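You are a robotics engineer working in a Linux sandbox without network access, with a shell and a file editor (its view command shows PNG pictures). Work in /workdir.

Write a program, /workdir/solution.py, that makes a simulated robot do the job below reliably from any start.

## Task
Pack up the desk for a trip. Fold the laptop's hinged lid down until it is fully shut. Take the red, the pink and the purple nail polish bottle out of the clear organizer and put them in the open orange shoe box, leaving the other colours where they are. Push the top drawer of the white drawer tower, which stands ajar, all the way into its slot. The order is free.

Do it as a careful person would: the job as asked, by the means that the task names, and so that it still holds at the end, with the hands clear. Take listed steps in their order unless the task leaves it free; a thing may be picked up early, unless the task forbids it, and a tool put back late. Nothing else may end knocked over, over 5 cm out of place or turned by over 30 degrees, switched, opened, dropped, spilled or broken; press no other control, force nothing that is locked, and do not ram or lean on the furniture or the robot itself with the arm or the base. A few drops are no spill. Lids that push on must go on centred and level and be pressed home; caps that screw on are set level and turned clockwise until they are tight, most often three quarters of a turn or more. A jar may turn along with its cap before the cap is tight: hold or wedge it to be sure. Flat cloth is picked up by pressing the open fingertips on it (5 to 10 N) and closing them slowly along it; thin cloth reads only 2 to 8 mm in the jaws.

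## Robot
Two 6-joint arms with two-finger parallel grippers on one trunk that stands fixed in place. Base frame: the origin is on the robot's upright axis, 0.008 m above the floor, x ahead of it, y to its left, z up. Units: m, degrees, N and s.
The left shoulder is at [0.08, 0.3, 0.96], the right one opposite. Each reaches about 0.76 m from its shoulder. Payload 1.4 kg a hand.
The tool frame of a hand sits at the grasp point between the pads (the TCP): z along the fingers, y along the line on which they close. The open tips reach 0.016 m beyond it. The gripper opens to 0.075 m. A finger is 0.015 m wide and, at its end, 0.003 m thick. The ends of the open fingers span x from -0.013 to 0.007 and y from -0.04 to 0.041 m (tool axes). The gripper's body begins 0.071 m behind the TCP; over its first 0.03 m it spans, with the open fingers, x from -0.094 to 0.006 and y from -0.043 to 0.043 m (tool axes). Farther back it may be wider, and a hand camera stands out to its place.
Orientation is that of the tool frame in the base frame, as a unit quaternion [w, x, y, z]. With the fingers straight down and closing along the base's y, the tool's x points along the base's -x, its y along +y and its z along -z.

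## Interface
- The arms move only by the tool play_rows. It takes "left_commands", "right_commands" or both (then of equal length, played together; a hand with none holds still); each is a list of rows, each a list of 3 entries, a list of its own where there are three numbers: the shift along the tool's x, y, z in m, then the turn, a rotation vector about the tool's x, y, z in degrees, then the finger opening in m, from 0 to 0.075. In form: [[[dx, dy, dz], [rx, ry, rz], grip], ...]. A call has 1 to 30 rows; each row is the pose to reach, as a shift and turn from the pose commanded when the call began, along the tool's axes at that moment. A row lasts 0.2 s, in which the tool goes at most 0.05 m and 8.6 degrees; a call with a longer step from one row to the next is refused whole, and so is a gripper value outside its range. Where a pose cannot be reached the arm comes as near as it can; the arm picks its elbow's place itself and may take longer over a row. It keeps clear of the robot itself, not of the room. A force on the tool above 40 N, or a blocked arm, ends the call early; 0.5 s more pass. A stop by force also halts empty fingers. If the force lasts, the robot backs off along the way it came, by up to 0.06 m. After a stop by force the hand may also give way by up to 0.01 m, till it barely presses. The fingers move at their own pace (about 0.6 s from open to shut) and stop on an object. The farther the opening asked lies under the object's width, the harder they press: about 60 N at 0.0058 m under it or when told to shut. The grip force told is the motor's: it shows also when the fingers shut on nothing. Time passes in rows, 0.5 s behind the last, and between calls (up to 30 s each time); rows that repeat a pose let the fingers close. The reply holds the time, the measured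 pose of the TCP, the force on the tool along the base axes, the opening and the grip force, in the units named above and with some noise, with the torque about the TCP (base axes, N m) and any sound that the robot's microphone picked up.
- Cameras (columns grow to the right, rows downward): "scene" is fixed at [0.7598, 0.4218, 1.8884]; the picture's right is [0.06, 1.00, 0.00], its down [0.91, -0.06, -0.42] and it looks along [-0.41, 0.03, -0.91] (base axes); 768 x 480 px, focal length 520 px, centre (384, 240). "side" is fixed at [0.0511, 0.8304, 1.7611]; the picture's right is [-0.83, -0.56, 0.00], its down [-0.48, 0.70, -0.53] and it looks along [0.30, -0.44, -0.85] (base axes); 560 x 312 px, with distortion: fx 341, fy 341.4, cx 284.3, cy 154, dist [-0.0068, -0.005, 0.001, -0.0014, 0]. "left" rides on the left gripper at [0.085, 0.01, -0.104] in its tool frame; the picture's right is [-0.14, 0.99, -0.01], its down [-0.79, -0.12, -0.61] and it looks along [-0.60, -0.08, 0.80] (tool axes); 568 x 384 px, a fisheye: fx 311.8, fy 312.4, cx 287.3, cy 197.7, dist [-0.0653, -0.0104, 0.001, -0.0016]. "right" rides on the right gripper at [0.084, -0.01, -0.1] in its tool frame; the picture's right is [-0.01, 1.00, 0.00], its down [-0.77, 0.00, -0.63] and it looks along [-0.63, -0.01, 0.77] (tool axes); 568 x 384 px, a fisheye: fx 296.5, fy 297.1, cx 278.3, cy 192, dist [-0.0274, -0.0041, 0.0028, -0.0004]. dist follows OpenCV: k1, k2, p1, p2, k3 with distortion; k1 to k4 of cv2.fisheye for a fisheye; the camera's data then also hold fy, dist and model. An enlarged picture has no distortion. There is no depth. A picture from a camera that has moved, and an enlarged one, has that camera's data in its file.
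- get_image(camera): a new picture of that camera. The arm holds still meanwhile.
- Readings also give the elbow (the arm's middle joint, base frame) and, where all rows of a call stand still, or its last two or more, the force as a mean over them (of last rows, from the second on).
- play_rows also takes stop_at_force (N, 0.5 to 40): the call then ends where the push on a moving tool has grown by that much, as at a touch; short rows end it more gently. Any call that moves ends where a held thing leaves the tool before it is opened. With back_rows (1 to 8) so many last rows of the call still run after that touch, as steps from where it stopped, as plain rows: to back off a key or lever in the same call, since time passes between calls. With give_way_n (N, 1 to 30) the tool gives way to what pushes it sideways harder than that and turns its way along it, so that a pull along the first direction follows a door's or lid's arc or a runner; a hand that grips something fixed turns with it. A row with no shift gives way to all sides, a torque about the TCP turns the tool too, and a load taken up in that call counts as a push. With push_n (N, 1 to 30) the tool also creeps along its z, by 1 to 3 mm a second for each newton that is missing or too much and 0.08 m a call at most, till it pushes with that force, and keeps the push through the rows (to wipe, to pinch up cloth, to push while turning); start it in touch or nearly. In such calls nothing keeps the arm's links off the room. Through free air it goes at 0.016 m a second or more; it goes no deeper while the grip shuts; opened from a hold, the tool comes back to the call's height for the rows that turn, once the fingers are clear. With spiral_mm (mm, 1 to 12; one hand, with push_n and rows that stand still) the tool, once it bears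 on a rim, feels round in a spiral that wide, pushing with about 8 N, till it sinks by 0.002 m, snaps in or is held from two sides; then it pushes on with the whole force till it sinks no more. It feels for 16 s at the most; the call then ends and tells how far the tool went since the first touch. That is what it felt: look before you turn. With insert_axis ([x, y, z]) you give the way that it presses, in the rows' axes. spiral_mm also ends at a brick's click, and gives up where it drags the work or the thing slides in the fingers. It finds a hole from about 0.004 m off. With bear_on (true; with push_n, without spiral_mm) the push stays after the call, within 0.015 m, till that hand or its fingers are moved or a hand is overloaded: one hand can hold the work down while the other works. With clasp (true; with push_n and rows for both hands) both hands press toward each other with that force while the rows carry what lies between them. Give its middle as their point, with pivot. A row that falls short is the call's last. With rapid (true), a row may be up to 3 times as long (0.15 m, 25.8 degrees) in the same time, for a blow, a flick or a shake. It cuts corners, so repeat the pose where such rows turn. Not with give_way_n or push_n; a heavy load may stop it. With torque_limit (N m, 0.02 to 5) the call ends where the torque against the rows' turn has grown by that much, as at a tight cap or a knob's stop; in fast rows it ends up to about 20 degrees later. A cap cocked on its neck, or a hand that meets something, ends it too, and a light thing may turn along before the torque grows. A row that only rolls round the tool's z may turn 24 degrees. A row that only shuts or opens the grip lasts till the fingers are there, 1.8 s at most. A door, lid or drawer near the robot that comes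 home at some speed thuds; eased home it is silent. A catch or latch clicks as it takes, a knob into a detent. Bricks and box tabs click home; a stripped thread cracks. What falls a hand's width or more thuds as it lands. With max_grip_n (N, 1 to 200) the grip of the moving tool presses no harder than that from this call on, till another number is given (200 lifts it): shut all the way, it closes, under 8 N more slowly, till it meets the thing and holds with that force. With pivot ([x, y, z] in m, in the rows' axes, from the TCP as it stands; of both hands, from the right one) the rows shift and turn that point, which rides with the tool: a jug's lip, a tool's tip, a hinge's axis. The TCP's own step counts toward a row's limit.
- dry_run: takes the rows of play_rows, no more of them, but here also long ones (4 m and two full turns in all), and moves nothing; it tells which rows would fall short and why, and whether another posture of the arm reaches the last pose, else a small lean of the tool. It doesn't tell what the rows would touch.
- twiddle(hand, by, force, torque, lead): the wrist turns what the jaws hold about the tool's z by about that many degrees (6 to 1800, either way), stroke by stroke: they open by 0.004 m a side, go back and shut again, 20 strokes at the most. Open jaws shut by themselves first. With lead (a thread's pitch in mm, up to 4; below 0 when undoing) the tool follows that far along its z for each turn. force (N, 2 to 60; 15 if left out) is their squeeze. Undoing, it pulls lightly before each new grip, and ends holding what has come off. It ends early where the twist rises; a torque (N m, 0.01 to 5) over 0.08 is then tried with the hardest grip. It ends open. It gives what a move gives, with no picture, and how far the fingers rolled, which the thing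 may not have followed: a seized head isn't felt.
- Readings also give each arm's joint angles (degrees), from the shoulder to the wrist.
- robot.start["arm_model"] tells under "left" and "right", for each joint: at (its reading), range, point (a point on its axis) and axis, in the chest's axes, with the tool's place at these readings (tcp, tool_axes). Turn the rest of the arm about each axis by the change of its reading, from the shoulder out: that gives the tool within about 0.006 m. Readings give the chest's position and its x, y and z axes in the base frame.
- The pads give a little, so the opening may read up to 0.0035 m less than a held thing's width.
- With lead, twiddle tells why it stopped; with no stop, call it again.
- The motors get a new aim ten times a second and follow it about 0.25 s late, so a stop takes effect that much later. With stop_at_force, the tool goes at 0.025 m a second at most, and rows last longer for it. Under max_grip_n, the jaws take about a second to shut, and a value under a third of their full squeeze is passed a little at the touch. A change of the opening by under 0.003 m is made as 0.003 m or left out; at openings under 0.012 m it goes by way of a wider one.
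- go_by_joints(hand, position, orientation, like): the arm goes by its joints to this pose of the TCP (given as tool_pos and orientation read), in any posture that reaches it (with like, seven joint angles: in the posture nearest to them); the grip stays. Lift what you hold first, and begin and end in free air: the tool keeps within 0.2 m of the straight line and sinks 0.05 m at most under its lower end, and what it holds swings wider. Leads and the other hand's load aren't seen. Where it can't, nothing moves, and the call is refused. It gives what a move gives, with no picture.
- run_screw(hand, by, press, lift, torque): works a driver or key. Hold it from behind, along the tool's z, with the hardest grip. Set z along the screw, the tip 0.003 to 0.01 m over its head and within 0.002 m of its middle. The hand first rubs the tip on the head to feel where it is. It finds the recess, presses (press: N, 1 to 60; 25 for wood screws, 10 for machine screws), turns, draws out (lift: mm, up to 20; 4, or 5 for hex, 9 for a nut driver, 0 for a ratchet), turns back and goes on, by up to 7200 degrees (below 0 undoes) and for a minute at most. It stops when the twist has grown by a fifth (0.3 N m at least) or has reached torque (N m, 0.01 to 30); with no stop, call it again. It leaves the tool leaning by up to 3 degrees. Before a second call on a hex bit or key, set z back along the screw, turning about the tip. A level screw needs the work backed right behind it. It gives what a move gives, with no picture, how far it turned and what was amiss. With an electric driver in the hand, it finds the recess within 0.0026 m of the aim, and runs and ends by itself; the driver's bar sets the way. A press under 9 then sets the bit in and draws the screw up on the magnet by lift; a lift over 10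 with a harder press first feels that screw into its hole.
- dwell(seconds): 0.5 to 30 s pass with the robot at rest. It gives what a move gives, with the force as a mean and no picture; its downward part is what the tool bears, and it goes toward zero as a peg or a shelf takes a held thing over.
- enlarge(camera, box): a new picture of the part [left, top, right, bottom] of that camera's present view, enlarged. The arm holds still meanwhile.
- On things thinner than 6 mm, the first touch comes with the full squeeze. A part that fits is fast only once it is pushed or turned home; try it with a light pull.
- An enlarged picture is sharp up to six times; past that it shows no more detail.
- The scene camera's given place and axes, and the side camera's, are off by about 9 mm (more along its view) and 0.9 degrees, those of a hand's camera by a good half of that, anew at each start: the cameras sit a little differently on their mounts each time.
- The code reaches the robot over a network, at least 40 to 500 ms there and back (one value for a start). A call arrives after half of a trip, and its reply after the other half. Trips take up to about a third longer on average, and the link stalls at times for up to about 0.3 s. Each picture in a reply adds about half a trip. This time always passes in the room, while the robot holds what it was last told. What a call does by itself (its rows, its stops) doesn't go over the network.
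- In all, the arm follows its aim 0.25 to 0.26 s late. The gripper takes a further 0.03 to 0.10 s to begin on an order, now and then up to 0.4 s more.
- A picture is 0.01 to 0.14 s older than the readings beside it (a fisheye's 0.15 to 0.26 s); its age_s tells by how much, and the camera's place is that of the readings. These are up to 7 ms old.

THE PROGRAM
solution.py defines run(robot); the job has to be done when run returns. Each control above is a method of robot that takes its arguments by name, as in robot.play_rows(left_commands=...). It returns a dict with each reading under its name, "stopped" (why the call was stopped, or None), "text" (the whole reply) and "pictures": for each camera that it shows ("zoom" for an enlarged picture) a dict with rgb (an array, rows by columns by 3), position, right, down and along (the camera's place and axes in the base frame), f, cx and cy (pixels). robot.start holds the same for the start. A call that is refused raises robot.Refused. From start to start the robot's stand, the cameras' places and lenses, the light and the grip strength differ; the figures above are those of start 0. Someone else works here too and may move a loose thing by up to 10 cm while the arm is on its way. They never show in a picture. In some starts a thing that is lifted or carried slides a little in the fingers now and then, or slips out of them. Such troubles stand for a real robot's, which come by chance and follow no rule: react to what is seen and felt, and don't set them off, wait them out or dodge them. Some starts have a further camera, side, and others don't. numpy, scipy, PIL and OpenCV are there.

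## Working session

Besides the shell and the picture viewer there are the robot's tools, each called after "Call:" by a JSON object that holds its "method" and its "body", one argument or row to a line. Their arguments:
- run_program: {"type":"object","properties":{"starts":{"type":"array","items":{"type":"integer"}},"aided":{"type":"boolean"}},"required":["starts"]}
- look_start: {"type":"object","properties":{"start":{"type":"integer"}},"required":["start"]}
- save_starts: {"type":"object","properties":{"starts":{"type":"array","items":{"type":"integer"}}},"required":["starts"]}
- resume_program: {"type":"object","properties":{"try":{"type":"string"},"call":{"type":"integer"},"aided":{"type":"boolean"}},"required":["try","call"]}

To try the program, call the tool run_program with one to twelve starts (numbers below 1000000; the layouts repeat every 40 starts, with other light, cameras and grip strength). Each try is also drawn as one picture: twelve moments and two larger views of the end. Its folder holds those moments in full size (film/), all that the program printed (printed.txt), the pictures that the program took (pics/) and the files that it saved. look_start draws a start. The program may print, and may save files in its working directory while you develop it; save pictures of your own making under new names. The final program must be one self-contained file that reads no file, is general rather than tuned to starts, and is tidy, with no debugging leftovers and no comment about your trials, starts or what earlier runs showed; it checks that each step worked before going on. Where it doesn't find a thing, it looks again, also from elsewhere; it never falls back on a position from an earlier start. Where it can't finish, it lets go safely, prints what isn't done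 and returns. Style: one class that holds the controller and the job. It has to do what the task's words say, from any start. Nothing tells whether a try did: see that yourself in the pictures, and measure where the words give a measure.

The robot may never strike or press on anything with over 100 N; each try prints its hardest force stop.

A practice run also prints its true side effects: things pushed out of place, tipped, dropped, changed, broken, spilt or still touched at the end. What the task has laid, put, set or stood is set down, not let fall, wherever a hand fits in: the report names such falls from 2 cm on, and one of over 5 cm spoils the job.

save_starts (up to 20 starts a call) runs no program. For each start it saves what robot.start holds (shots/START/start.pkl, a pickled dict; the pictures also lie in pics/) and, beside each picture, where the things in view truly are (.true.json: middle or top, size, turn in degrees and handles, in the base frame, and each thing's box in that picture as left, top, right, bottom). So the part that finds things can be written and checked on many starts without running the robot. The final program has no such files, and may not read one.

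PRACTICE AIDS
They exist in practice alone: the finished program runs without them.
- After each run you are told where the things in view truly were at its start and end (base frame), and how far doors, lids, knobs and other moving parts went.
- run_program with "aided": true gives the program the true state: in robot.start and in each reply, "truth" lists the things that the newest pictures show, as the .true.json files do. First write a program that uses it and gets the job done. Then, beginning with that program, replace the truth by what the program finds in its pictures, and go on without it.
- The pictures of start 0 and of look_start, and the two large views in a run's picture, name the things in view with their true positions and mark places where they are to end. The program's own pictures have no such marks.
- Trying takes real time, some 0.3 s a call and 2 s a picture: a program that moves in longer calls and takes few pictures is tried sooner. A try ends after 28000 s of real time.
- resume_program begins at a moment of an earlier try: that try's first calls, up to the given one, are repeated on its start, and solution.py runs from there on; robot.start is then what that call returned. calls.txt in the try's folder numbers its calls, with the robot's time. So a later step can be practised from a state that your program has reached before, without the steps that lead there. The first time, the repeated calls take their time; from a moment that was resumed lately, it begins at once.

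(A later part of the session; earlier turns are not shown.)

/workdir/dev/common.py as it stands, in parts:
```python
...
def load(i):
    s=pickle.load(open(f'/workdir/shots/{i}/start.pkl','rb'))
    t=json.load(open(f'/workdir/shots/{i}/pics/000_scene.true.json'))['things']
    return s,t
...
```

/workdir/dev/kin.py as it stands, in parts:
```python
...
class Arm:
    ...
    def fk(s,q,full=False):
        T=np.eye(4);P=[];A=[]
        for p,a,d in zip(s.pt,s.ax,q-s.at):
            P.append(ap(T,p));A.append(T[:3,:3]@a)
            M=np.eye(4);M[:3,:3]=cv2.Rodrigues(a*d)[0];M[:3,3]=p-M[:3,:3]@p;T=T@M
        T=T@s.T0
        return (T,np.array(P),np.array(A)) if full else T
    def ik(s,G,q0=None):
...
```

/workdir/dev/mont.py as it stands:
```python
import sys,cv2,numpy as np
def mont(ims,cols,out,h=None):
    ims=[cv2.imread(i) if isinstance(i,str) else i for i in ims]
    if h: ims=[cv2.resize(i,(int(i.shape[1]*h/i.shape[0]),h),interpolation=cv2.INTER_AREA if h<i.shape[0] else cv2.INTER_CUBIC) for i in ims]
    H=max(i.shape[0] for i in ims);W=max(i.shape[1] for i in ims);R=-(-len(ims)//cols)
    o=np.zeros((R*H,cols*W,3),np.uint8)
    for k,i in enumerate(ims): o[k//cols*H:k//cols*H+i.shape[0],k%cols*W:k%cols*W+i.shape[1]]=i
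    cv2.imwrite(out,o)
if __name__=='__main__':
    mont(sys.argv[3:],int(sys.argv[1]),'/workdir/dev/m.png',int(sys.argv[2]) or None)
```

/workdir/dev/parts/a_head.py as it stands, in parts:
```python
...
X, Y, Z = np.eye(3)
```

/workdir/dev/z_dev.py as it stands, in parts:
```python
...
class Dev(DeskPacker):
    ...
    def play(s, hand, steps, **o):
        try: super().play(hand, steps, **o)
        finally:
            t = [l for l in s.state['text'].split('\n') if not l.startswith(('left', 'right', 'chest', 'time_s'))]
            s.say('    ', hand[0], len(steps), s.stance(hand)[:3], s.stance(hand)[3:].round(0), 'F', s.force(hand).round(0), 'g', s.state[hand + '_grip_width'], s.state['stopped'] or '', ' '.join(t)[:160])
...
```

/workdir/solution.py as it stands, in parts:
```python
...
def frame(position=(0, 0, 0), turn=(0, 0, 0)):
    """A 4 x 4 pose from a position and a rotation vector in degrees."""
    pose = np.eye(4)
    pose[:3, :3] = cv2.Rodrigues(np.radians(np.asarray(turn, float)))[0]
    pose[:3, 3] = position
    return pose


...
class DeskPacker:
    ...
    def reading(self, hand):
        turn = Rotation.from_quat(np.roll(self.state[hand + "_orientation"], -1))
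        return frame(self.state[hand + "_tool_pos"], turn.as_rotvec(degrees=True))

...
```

```bash
cd /workdir && dev/lg runs/008_start3/log.txt | awk '/> plan_transfer red/{f=1} f{print}' | sed 's/stops so far.*//' | grep -v -e ' pic ' -e '> landing' | head -150 | cut -c1-175
```

```text
 76.1 > plan_transfer red
 76.1 < plan_transfer (left, array([.193, .104, .064, -7.5 , 34 , ]), None) 1.1s
 76.1 > take_bottle left red
 76.1 route left [.137 .104 .156  10 ] n 22 gap .039 at 21 obst 39 of 41 .3s
 82.4 l 14 [.136 .103 .158] [-1 10 -] F [-2 1 ] g .0 
 83.8 l 2 [.135 .104 .158] [-1 10 -] F [-3 2 -] g .075 
 83.8 fit {furniture: .96, box: .78, red: .83} left:[-.018 .029 -.002 .148 2.896 -3.667] box:[.207 .261 -.205 .971] S[.997] red:[.195 .098 .004]
 86.3 l 2 [.139 .126 .171] [-2 10 3] F [-1 1 1] g .0349 
 86.3 route left [.191 .099 .103 -7.5 34 ] n 17 gap .019 at 16 obst 14 of 41 .2s
 88.8 l 8 [.194 .099 .107] [-7 34 -1] F [ - 1] g .0349 
 89.8 l 2 [.192 .099 .105] [-8 34 -] F [1 1 2] g .0349 
 89.8 fit {furniture: .82, box: .99, red: .83} left:[-.014 .027 -.006 -.509 3.395 -3.466] box:[.207 .261 -.146 .972] S[.996] red:[.195 .097 .004]
 91.5 l 2 [.191 .1 .092] [-7 33 1] F [2 -2 ] g .0349 
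 92.6 l 2 [.191 .099 .093] [-7 33 1] F [2 -2 -1] g .0349 
 93.6 l 2 [.191 .097 .095] [-8 34 ] F [2 -2 -2] g .0349 
 94.7 l 2 [.192 .097 .098] [-8 34 ] F [5 -3 -1] g .0349 
 96.1 l 4 [.195 .094 .09] [-8 36 -1] F [-1 1 2] g .0349 
 96.1 fit {furniture: .82, box: 1.0, red: .92} left:[-.012 .027 -.005 -.564 3.53 -3.402] box:[.207 .261 -.093 .973] S[.992] red:[.196 .096 .004]
 98.1 l 3 [.192 .096 .076] [-8 34 -] F [ -1 2] g .0349 
 99.2 l 2 [.193 .096 .074] [-8 34 -] F [1 - 2] g .0349 
 100.4 l 2 [.192 .096 .074] [-8 34 -] F [- - 1] g .0232 
 101.6 l 3 [.192 .097 .061] [-7 34 -] F [-1 2 2] g .0232 
 102.9 l 2 [.192 .097 .061] [-7 34 -] F [-2 2 1] g .0146 
 105.3 l 9 [.194 .097 .13] [-7 32 1] F [- -1 -2] g .0146 
 105.3 fit {furniture: .83, box: .96} left:[-.012 .025 -.007 -.584 3.912 -3.432] box:[.207 .262 -.086 .974] S[.992]
 105.3 adopt red True [.9] [.199 .095 .069 1.345 2.184 ]
 105.3 > put_bottle left
 105.3 < landing [.127 .262 .073  37.068 .16] .2s
 105.3 route left [.085 .262 .213  37.068 .16] n 19 gap .023 at 0 obst 22 of 39 .2s
 110.0 l 15 [.085 .262 .216] [- 37 -] F [2 -3 1] g .0146 
 110.0 fit {furniture: .47, box: .94} left:[-.014 .021 -.011 -.048 3.505 -3.539] box:[.207 .262 -.07 .975] S[.992]
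 110.0 adopt red True [.88] [.093 .256 .152 -.574 -1.353 ]
 110.0 < landing [.127 .262 .074  36.371 -.378] .2s
 110.0 route left [.123 .262 .089  36.371 -.378] n 13 gap .011 at 12 obst 5 of 39 .2s
 113.2 l 9 [.125 .262 .093] [ 37 -1] F [-1 -1 1] g .0146 
 114.3 l 2 [.124 .263 .09] [- 37 -] F [- -1 2] g .0146 
 115.9 l 5 [.127 .262 .072] [- 36 -] F [-1 -1 1] g .0146 
 117.1 l 2 [.127 .262 .072] [- 36 -] F [-3  1] g .0335 
 119.8 l 10 [.101 .264 .157] [- 36 -] F [-  -4] g .0335 
 119.8 route left [-.002 .262 .216  10 ] n 12 gap .038 at 1 obst 2 of 41 .2s
 122.0 l 7 [-.001 .261 .22] [ 11 ] F [-2 3 -2] g .0335 
 123.4 l 2 [-.001 .261 .22] [ 11 ] F [1  ] g .075 
 123.4 fit {furniture: .65, box: .97} left:[-.011 .025 -.007 .118 3.479 -3.594] box:[.208 .261 -.093 .975] S[.992]
 123.4 adopt red False [.258 .253] [.137 .262 .014]
 123.4 adopt red True [.258 .253] [.144 .256 .014]
 123.4 > plan_transfer pink
 123.4 < plan_transfer (left, array([.177, .06 , .063, -7.5 , 38 , ]), None) 1.1s
 123.4 > take_bottle left pink
 123.4 route left [.122 .06 .156  10 ] n 19 gap .03 at 4 obst 2 of 41 .3s
 128.6 l 12 [.122 .059 .161] [- 10 -1] F [-5 7 -1] g .075 
 128.6 fit {furniture: .94, box: .99, pink: .94} left:[-.014 .032 -.002 -1.078 2.374 -3.661] box:[.208 .262 -.126 .976] S[.99] pink:[.182 .06 .004]
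 131.0 l 2 [.119 .066 .166] [ 11 ] F [1 - 1] g .0349 
 131.0 route left [.178 .06 .103 -7.5 38 ] n 18 gap .019 at 17 obst 18 of 41 .2s
 133.7 l 9 [.178 .057 .106] [-7 38 -1] F [2 -3 1] g .0349 
 134.7 l 2 [.178 .06 .102] [-7 38 ] F [1 1 2] g .0349 
 134.7 fit {furniture: .74, box: .98, pink: .89} left:[-.012 .03 -.004 -.513 3.314 -3.031] box:[.207 .262 -.065 .976] S[.991] pink:[.183 .059 .004]
 136.8 l 4 [.179 .06 .077] [-8 38 -] F [2 -2 ] g .0349 
 136.8 fit {furniture: .68, box: .65, pink: .82} left:[-.011 .03 -.004 -.528 3.502 -2.977] box:[.207 .263 -.054 .976] S[.993] pink:[.183 .06 .004]
 138.5 l 2 [.179 .061 .073] [-8 38 ] F [- 1 1] g .0349 
 139.7 l 2 [.18 .061 .073] [-8 38 ] F [ 1 1] g .0227 
 141.0 l 3 [.18 .061 .063] [-8 38 ] F [ - 1] g .0227 
 142.2 l 2 [.18 .061 .062] [-7 38 ] F [-2 2 2] g .0144 
 144.6 l 9 [.18 .06 .128] [-7 36 1] F [-  -2] g .0141 
 144.6 fit {furniture: .83, box: 1.0} left:[-.01 .029 -.006 -.714 3.664 -2.971] box:[.207 .263 -.057 .977] S[.993]
 144.6 adopt pink False [.353] [.183 .06 .068 1.755 1.907 -]
 144.6 > put_bottle left
 144.6 < landing [.133 .303 .073 7.5 38.177 .13] .1s
 144.6 route left [.091 .298 .213 7.5 38.177 .13] n 22 gap .024 at 0 obst 16 of 39 .2s
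 149.8 l 18 [.092 .297 .217] [7 38 -1] F [2 -3 3] g .0141 
 149.8 fit {furniture: .42, box: .94} left:[-.015 .021 -.011 -.188 3.71 -3.43] box:[.208 .263 -.051 .978] S[.993]
 149.8 adopt pink False [.462] [.091 .287 .153 -1.445 -.438 ]
 149.8 < landing [.133 .303 .073 7.5 38.177 .13] .1s
 149.8 route left [.129 .303 .088 7.5 38.177 .13] n 13 gap .011 at 12 obst 5 of 39 .2s
 153.1 l 9 [.131 .301 .092] [7 39 -1] F [-1 - 1] g .0141 
 154.2 l 2 [.128 .303 .087] [7 38 -] F [-1 -1 ] g .0141 
 155.6 l 4 [.142 .301 .085] [8 41 -1] F [-5 2 8] g .0141 
 156.9 l 2 [.139 .302 .077] [8 40 ] F [-1  3] g .0342 
 159.3 l 9 [.101 .303 .152] [7 36 1] F [1 - -2] g .0342 
 159.3 route left [-.002 .303 .216  10 ] n 13 gap .036 at 1 obst 2 of 41 .2s
 161.6 l 7 [-.001 .302 .218] [1 10 ] F [-2 1 -3] g .0342 
 162.8 l 2 [-.001 .302 .218] [ 10 ] F [ - -2] g .075 
 162.8 fit {furniture: .73, box: .97} left:[-.015 .023 -.006 .521 3.266 -3.728] box:[.208 .263 -.065 .977] S[.993]
 162.8 adopt pink True [.428 .387] [.156 .296 .014]
 162.8 adopt pink True [.428 .387] [.156 .296 .014]
 162.8 > plan_transfer purple
 162.8 < plan_transfer (left, array([.176, .023, .063, -15 , 30 , ]), None) 1.1s
 162.8 > take_bottle left purple
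 162.8 route left [.081 .022 .156  10 ] n 22 gap .027 at 21 obst 37 of 41 .3s
 168.3 l 14 [.082 .021 .164] [-1 11 -1] F [-3 6 -2] g .075 
 168.3 fit {furniture: .86, box: .99, purple: .83} left:[-.012 .034 -.001 -1.371 2.23 -3.468] box:[.208 .263 -.069 .977] S[.99] purple:[.181 .022 .004]
 170.9 l 2 [.085 .032 .166] [- 12 1] F [1 -2 2] g .0342 
 170.9 route left [.178 .023 .103 -15 30 ] n 17 gap .018 at 16 obst 32 of 41 .2s
 173.4 l 8 [.175 .021 .105] [-15 30 -] F [1 -2 1] g .0342 
 173.4 fit {furniture: .8, box: .98, purple: .83} left:[-.014 .03 -.003 -.106 3.494 -3.276] box:[.208 .263 -.035 .978] S[.989] purple:[.183 .021 .004]
 175.2 l 2 [.178 .02 .101] [-15 30 -] F [-1 - 2] g .0342 
 176.2 l 2 [.18 .02 .101] [-15 30 -] F [-2 -1 1] g .0342 
 177.6 l 4 [.182 .021 .078] [-15 30 -] F [1 -1 3] g .0342 
 177.6 fit {furniture: .74, box: .96, purple: .9} left:[-.014 .029 -.002 -.031 3.502 -3.185] box:[.208 .263 -.025 .978] S[.99] purple:[.183 .021 .004]
 179.3 l 2 [.18 .023 .072] [-15 30 ] F [1 -1 2] g .0342 
 180.4 l 2 [.18 .023 .072] [-15 30 ] F [-3 3 1] g .0342 
 181.4 l 2 [.18 .023 .073] [-15 30 ] F [-4 4 ] g .0342 
 182.6 l 2 [.18 .022 .074] [-15 30 ] F [-4 4 ] g .023 
 183.9 l 3 [.182 .021 .067] [-15 30 -] F [-3 2 1] g .023 
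 185.3 l 2 [.182 .021 .067] [-15 30 -] F [-1 1 2] g .0143 
 187.6 l 8 [.181 .024 .127] [-15 28 1] F [- -1 -3] g .0143 
 187.6 fit {furniture: .82, box: 1.0} left:[-.011 .03 -.004 -.125 3.708 -3.213] box:[.208 .263 -.024 .98] S[.99]
 187.6 adopt purple True [.906] [.184 .025 .061 1.416 2.187 ]
 187.6 > put_bottle left
 187.6 < landing [.11 .263 .077  33.531 .528] .2s
 187.6 route left [.068 .263 .217  33.531 .528] n 23 gap .023 at 0 obst 24 of 39 .3s
 193.0 l 19 [.068 .262 .223] [ 34 -] F [2 -3 1] g .0143 
 193.0 fit {furniture: .55, box: .96} left:[-.015 .024 -.009 -.149 3.423 -3.456] box:[.208 .263 -.029 .98] S[.99]
 193.0 adopt purple True [.868] [.07 .256 .155 -.284 -2.883 ]
 193.0 < landing [.111 .263 .077  34.07 .101] .1s
 193.0 route left [.107 .263 .092  34.07 .101] n 12 gap .004 at 11 obst 13 of 39 .2s
 196.4 l 9 [.118 .258 .108] [- 37 -2] F [-3  6] g .0143 
 197.6 l 3 [.117 .258 .107] [ 37 -1] F [-3 1 13] g .0143 
 198.8 l 3 [.118 .258 .106] [ 37 -1] F [-6 1 17] g .0143 
 200.1 l 3 [.118 .258 .104] [- 37 -1] F [-7 2 20] g .0143 
 201.3 l 3 [.118 .258 .103] [- 37 -1] F [-6  21] g .0143 
 203.1 l 6 [.124 .256 .107] [ 40 -1] F [-2  6] g .0143 stopped in row 6 (left hand): the force on the tool passed its limit at 40 N (the readings are from after the stop); the
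 203.1 !! put_bottle RuntimeError(the left arm was stopped: stopped in row 6 (left hand): the force on the tool passed its limit at 40 N (the readings are from after the stop)
 203.1 > withdraw
 203.1 > put_bottle left
 203.1 < landing [.111 .263 .077  34.07 .101] .2s
 203.1 route left [.069 .263 .217  34.07 .101] n 12 gap -.006 at 0 obst 13 of 39 .2s
 206.1 l 10 [.065 .268 .202] [- 31 1] F [1 1 -2] g .0143 
 207.4 l 3 [.067 .264 .213] [- 33 ] F [  -3] g .0143 
 207.4 fit {furniture: .55, box: .94} left:[-.017 .025 -.009 -.185 3.46 -3.755] box:[.208 .263 -.01 .981] S[.99]
 207.4 adopt purple True [.868] [.069 .265 .151 .436 -.66 ]
 207.4 < landing [.111 .263 .076  34.939 -.237] .2s
 207.4 route left [.107 .263 .091  34.939 -.237] n 12 gap .004 at 11 obst 13 of 39 .2s
 210.8 l 9 [.112 .259 .101] [- 37 -1] F [ -2 1] g .0143 
 211.8 l 2 [.107 .262 .092] [ 35 -] F [-2  ] g .0143 
 213.3 l 4 [.112 .263 .076] [ 35 -] F [- -1 1] g .0143 
 214.5 l 2 [.112 .263 .076] [ 35 -] F [-1 -1 2] g .0343 
 217.0 l 9 [.083 .266 .159] [- 34 ] F [1  -3] g .0343 
 217.0 route left [-.152 .143 .273 -74.23 21.498 -1.313] n 22 gap .038 at 0 obst 7 of 41 .3s
 220.7 l 14 [-.15 .141 .275] [-74 22 -1] F [-1 3 -2] g .0343 
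 220.7 > survey
 220.7 adopt box True [.93] [.209 .261 -.004 .978]
 220.7 adopt red False [.046 .02] [.144 .256 .014]
 220.7 adopt red False [.046 .02] [.144 .256 .014]
 220.7 adopt pink False [] [.156 .296 .014]
 220.7 adopt purple False [] [.117 .263 .014]
 220.7 adopt red True [.476 .086] [.158 .254 .014]
 220.7 adopt red True [.476 .086] [.158 .254 .014]
 220.7 adopt pink False [.348 .075] [.156 .296 .014]
 220.7 adopt pink False [.348 .222 .075 ] [.156 .296 .014]
 220.7 adopt pink True [.348 .222 .075 ] [.148 .297 .014]
```

```bash
cd /workdir && grep -n -B2 'adopt pink False \[0.353\|adopt pink False \[0.462\|adopt pink True \[0.428\|adopt red True \[0.258' runs/008_start3/log.txt | grep pic; cd dev; python3 mont.py 3 384 ../runs/008_start3/v0{12,13,14,18,19,20}.jpg
```

```text
153- 144.6   pic 19 left 
161- 149.8   pic 20 left 
175- 162.8   pic 21 left 
```

View /workdir/dev/m.png

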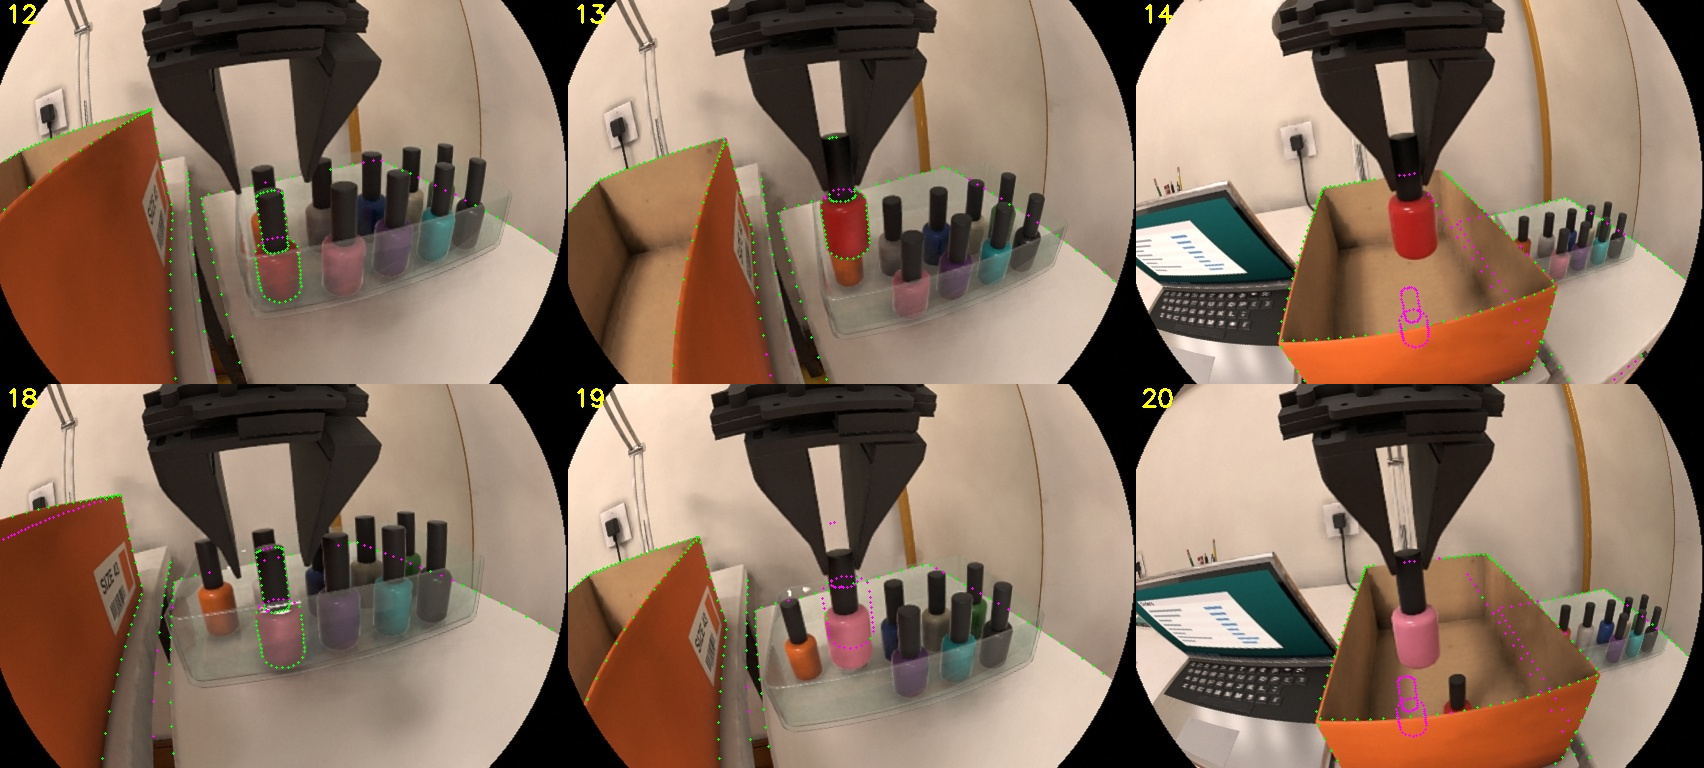

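```bash
cd /workdir && head -14 runs/008_start24/calls.txt | tr '\n' ';'; cat dev/kin.py | head -40; python3 - <<'E'
import pickle,numpy as np
s=pickle.load(open('/workdir/shots/24/start.pkl','rb'))
print(s['arm_model']['left'])
E
cat > dev/exp.sh <<'E'
#!/bin/bash
# exp.sh file.py : parts + dev wrapper + experiment
cd /workdir/dev && cat parts/*.py z_dev.py "$1" > ../solution.py
E
chmod +x dev/exp.sh
cat > dev/x1.py <<'E'

def run(robot):
    d = Dev(robot); rec = pickle.load(open('/workdir/runs/008_start24/rec.pkl','rb'))
    d.world = rec[4][1]; d.opening['left'] = 0.0; d.located = {'left','scene'}
    out = []; cmd = d.reading('left')
    def note(): out.append((cmd.copy(), {k: v for k, v in d.state.items() if k != 'pictures'}))
    note()
    for st in [(0,0,.008,0,0,0)]*2+[(0,0,0,0,4,0)]*2+[(.015,0,0,0,4,0)]*2+[(0,.012,0,0,0,0)]*2+[(0,-.012,0,0,0,0)]*4+[(0,0,0,4,0,0)]*2+[(.015,0,0,0,4,0)]*4:
        d.play('left', [st, st]); cmd = cmd @ frame(st[:3], st[3:]); note()
    pickle.dump(out, open('k.pkl','wb'))
E
dev/exp.sh x1.py
```

```text
1 6.6 s play_rows;2 7.4 s play_rows;3 11.1 s play_rows;4 11.3 s get_image;5 13.8 s enlarge;6 19.5 s play_rows;7 19.6 s get_image;8 24.3 s play_rows;9 26.9 s play_rows;10 27.0 s get_image;11 29.2 s play_rows;12 30.5 s play_rows;13 36.1 s play_rows;14 37.1 s play_rows;from common import *
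from scipy.optimize import least_squares
class Arm:
    def __init__(s,m,chest):
        idx=[0,1,3,4,5,6]
        s.at=np.radians(np.array(m['at'])[idx]);s.lim=np.radians(np.array(m['range'])[idx])
        s.pt=np.array(m['point'])[idx]+chest;s.ax=np.array(m['axis'])[idx];s.ax/=np.linalg.norm(s.ax,axis=1)[:,None]
        s.T0=np.eye(4);R=np.array(m['tool_axes']).T;u,_,vt=np.linalg.svd(R);s.T0[:3,:3]=u@vt;s.T0[:3,3]=np.array(m['tcp'])+chest
    def fk(s,q,full=False):
        T=np.eye(4);P=[];A=[]
        for p,a,d in zip(s.pt,s.ax,q-s.at):
            P.append(ap(T,p));A.append(T[:3,:3]@a)
            M=np.eye(4);M[:3,:3]=cv2.Rodrigues(a*d)[0];M[:3,3]=p-M[:3,:3]@p;T=T@M
        T=T@s.T0
        return (T,np.array(P),np.array(A)) if full else T
    def ik(s,G,q0=None):
        q=s.at.copy() if q0 is None else q0.copy()
        for _ in range(100):
            T,P,A=s.fk(q,True)
            e=np.r_[G[:3,3]-T[:3,3],0.2*cv2.Rodrigues(G[:3,:3]@T[:3,:3].T)[0].ravel()]
            if np.linalg.norm(e)<1e-4:break
            J=np.r_[np.cross(A,T[:3,3]-P).T,0.2*A.T]
            dq=np.linalg.solve(J.T@J+1e-4*np.eye(6),J.T@e);dq*=min(1,0.3/np.abs(dq).max())
            q=np.clip(q+dq,s.lim[:,0],s.lim[:,1])
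        return q,np.linalg.norm(e)
def pose(p,yaw,pitch,roll=0):
    # yaw: heading; pitch: fingers lean forward from straight down
    T=np.eye(4);T[:3,:3]=Rot.from_euler('ZY',[yaw,-pitch],degrees=True).as_matrix()@np.diag([-1,1,-1])@Rot.from_euler('z',roll,degrees=True).as_matrix();T[:3,3]=p;return T
if __name__=='__main__':
    for i in (1,3):
        s,t=load(i);print(s['arm_model']['left']['tool_axes'],Rot.from_quat(s['left_orientation'],scalar_first=True).as_matrix().T,s['left_joint angles'])
    for i in range(40):
        s,t=load(i);D=deskframe(t)
        arms={h:Arm(s['arm_model'][h],np.array(s['chest position'])) for h in('left','right')}
        out=f'{i:2d}'
        def minpitch(h,p,yaw=None):
            a=arms[h]
            for pit in range(0,95,5):
                sh=ap(np.linalg.inv(D),a.pt[0])
                y=np.degrees(np.arctan2(p[1]-sh[1],p[0]-sh[0])) if yaw is None else yaw
{'at': [-60.74, 24.9, 0.0, 96.59, 58.77, 90.66, -60.64], 'range': [[-148.0, 173.0], [-88.0, 118.0], [0.0, 0.0], [2.0, 175.0], [-88.0, 88.0], [2.0, 178.0], [-118.0, 118.0]], 'point': [[0.06, 0.3, -0.0409], [0.0698, 0.3174, 0.0], [0.0698, 0.3174, 0.0], [0.1241, 0.4144, 0.2395], [0.2416, 0.624, 0.1627], [0.2607, 0.6582, 0.0885], [0.241, 0.6238, 0.0534]], 'axis': [[0.0, 0.0, -1.0], [-0.8724, 0.4888, 0.0], [0.0, 0.0, 0.0], [-0.8724, 0.4888, 0.0], [-0.8724, 0.4888, 0.0], [0.4888, 0.8724, -0.0045], [0.0123, -0.0017, 0.9999]], 'slides': [False, False, False, False, False, False, False], 'tcp': [0.1954, 0.6239, -0.0771], 'tool_axes': [[-0.9999, -0.0016, 0.0123], [-0.0016, 1.0, 0.0017], [-0.0123, 0.0017, -0.9999]]}
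```

Call:
{"method": "resume_program", "body": {
  "try": "008_start24",
  "call": 13
}}

```text
start 24: the program ran to its end; ended at 55 s after 18 calls; force stops 0; side effects: laptop lid is still touched; picture: runs/009_start24/film.png
truly, at the start (base frame, m): laptop lid middle [0.631, 0.605, 0.879], turned to 65.9 degrees (shut 0.0, open 125.0); nail polish bottle middle [0.596, 0.137, 0.787], turned 90.0 degrees; shoe box middle [0.635, 0.314, 0.821], turned 2.0 degrees; nail polish bottle middle [0.6, 0.093, 0.787], turned -8.0 degrees; nail polish bottle middle [0.611, 0.05, 0.787], turned 69.0 degrees; top drawer tower drawer middle [0.538, 0.045, 0.639], slid to 0.05 (shut 0.0, open 0.274); nail polish bottle middle [0.619, -0.031, 0.787], turned -84.0 degrees; laptop middle [0.565, 0.602, 0.768], turned -88.0 degrees; thread spool middle [0.458, -0.025, 0.623], turned -80.0 degrees; nail polish bottle middle [0.615, 0.008, 0.787], turned -84.0 degrees; thread spool middle [0.504, -0.023, 0.623], turned -95.0 degrees; nail polish bottle middle [0.666, -0.028, 0.787], turned -84.0 degrees; thread spool middle [0.456, 0.02, 0.623], turned -100.0 degrees; nail polish bottle middle [0.662, 0.013, 0.787], turned -84.0 degrees; thread spool middle [0.502, 0.024, 0.623], turned -79.0 degrees
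truly, at the end (base frame, m): laptop lid middle [0.566, 0.601, 0.797], turned to 8.9 degrees (shut 0.0, open 125.0); nail polish bottle middle [0.596, 0.137, 0.787], turned 90.0 degrees; shoe box middle [0.635, 0.314, 0.821], turned 2.0 degrees; nail polish bottle middle [0.6, 0.093, 0.787], turned -8.0 degrees; nail polish bottle middle [0.611, 0.05, 0.787], turned 69.0 degrees; top drawer tower drawer middle [0.538, 0.045, 0.639], slid to 0.05 (shut 0.0, open 0.274); laptop middle [0.564, 0.601, 0.768], turned -88.0 degrees; desk lamp middle [0.785, 0.351, 0.988], turned -88.0 degrees; desk lamp switch middle [0.859, 0.307, 0.782], slid to -0.0 (shut 0.0, open 0.002); nail polish bottle middle [0.65, 0.139, 0.787], turned -84.0 degrees
truly, parts that move: laptop lid turns from 0 (shut) to 125 (open) degrees: 65.9 at the start, 8.9 to 65.9 on the way, 8.9 at the end; top drawer tower drawer slides from 0 (shut) to 274 (open) mm: 50 at the start, 50 to 50 on the way, 50 at the end; desk lamp switch slides from 0 (shut) to 2 (open) mm: -0 at the start, -0 to -0 on the way, -0 at the end
```

```bash
cd /workdir/dev && ./lg ../runs/009_start24/log.txt | cut -c1-70; cat > k1.py <<'E'
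from kin import *
np.set_printoptions(precision=2,suppress=True,linewidth=200)
s,t=load(24);A=Arm(s['arm_model']['left'],np.array(s['chest position']))
L=pickle.load(open('../runs/009_start24/k.pkl','rb'));D=[];T=[]
for cmd,st in L:
    q=np.radians(np.array(st['left_joint angles'])[[0,1,3,4,5,6]]);qc,e=A.ik(cmd,q);M,P,X=A.fk(q,True)
    tau=np.cross(X,M[:3,3]-P)@st['left_wrist_force']+X@st['left_moment'];D.append(q-qc);T.append(tau)
D=np.array(D);T=np.array(T)
for j in range(6):
    c=np.polyfit(D[:,j],T[:,j],1);print(j,c,np.std(T[:,j]-np.polyval(c,D[:,j])).round(2),np.ptp(T[:,j]).round(2))
print(np.c_[np.degrees(D),T][[0,2,4,6,8,12,14,18]])
E
python3 k1.py
```

```text
 37.1 l 2 [.143 .532 .141] [-1 44 8] F [2 -1 13] g .0 
 38.2 l 2 [.144 .533 .139] [-1 44 8] F [-4 -3 14] g .0 
 39.2 l 2 [.151 .535 .133] [-1 41 8] F [ -1 12] g .0 
 40.2 l 2 [.159 .535 .127] [-1 38 8] F [3 -2 10] g .0 
 41.2 l 2 [.158 .536 .126] [-2 37 9] F [2 -2 9] g .0 
 42.3 l 2 [.158 .537 .126] [-2 37 9] F [5 -1 10] g .0 
 43.3 l 2 [.157 .538 .126] [-2 36 9] F [4 -4 10] g .0 
 44.3 l 2 [.157 .557 .125] [-2 36 10] F [6 -2 9] g .0 
 45.4 l 2 [.158 .556 .125] [-2 36 11] F [10 3 11] g .0 
 46.4 l 2 [.157 .554 .125] [-1 36 12] F [9 4 10] g .0 
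 47.4 l 2 [.158 .552 .125] [1 37 13] F [9 5 10] g .0 
 48.4 l 2 [.158 .548 .124] [2 37 14] F [14 8 8] g .0 
 49.5 l 2 [.159 .527 .123] [-3 36 9] F [7 2 9] g .0 
 50.5 l 2 [.159 .528 .122] [-5 36 6] F [5 -1 9] g .0 
 51.5 l 2 [.158 .528 .12] [-5 35 6] F [9 1 11] g .0 
 52.5 l 2 [.146 .522 .114] [-6 31 4] F [7 - 13] g .0 
 53.5 l 2 [.103 .513 .079] [-5 20 1] F [6 -1 11] g .0 
 54.6 l 2 [.077 .51 .07] [-4 14 -] F [3 -2 10] g .0 
0 [79.29  1.02] 0.26 3.43
1 [49.97 -8.26] 1.13 6.53
2 [24.62 -6.71] 0.95 4.01
3 [ 7.81 -0.55] 0.7 3.68
4 [ 9.54 -0.5 ] 0.15 0.98
5 [10.03 -0.01] 0.1 0.54
[[  0.01   0.02   0.03  -0.02   0.06   0.05   0.45 -11.43  -6.5   -1.47  -0.7    0.07]
 [ -0.19   1.2    2.47  -5.34   0.12  -0.43   0.63  -7.32  -4.08  -1.14  -0.57   0.05]
 [  0.11   2.48   3.79 -10.62  -0.46  -0.33   1.63  -5.83  -4.25  -1.77  -0.67   0.06]
 [  0.63   1.71   3.47 -15.19  -2.61   0.17   1.69  -6.49  -5.17  -2.42  -0.69  -0.03]
 [  1.21   1.1    5.12 -16.03  -1.86  -0.12   2.87  -6.03  -4.86  -2.4   -0.97   0.02]
 [ -1.06   3.49   1.75 -18.21   2.48  -1.82  -0.21  -5.83  -7.13  -4.38   0.01  -0.37]
 [  0.32   1.72   3.56 -16.83   0.85  -0.34   1.51  -5.54  -4.4   -2.07  -0.55  -0.06]
 [  0.47   1.5    6.64 -11.96  -0.45   0.96   1.49  -4.9   -3.12  -0.7   -0.63   0.07]]
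```

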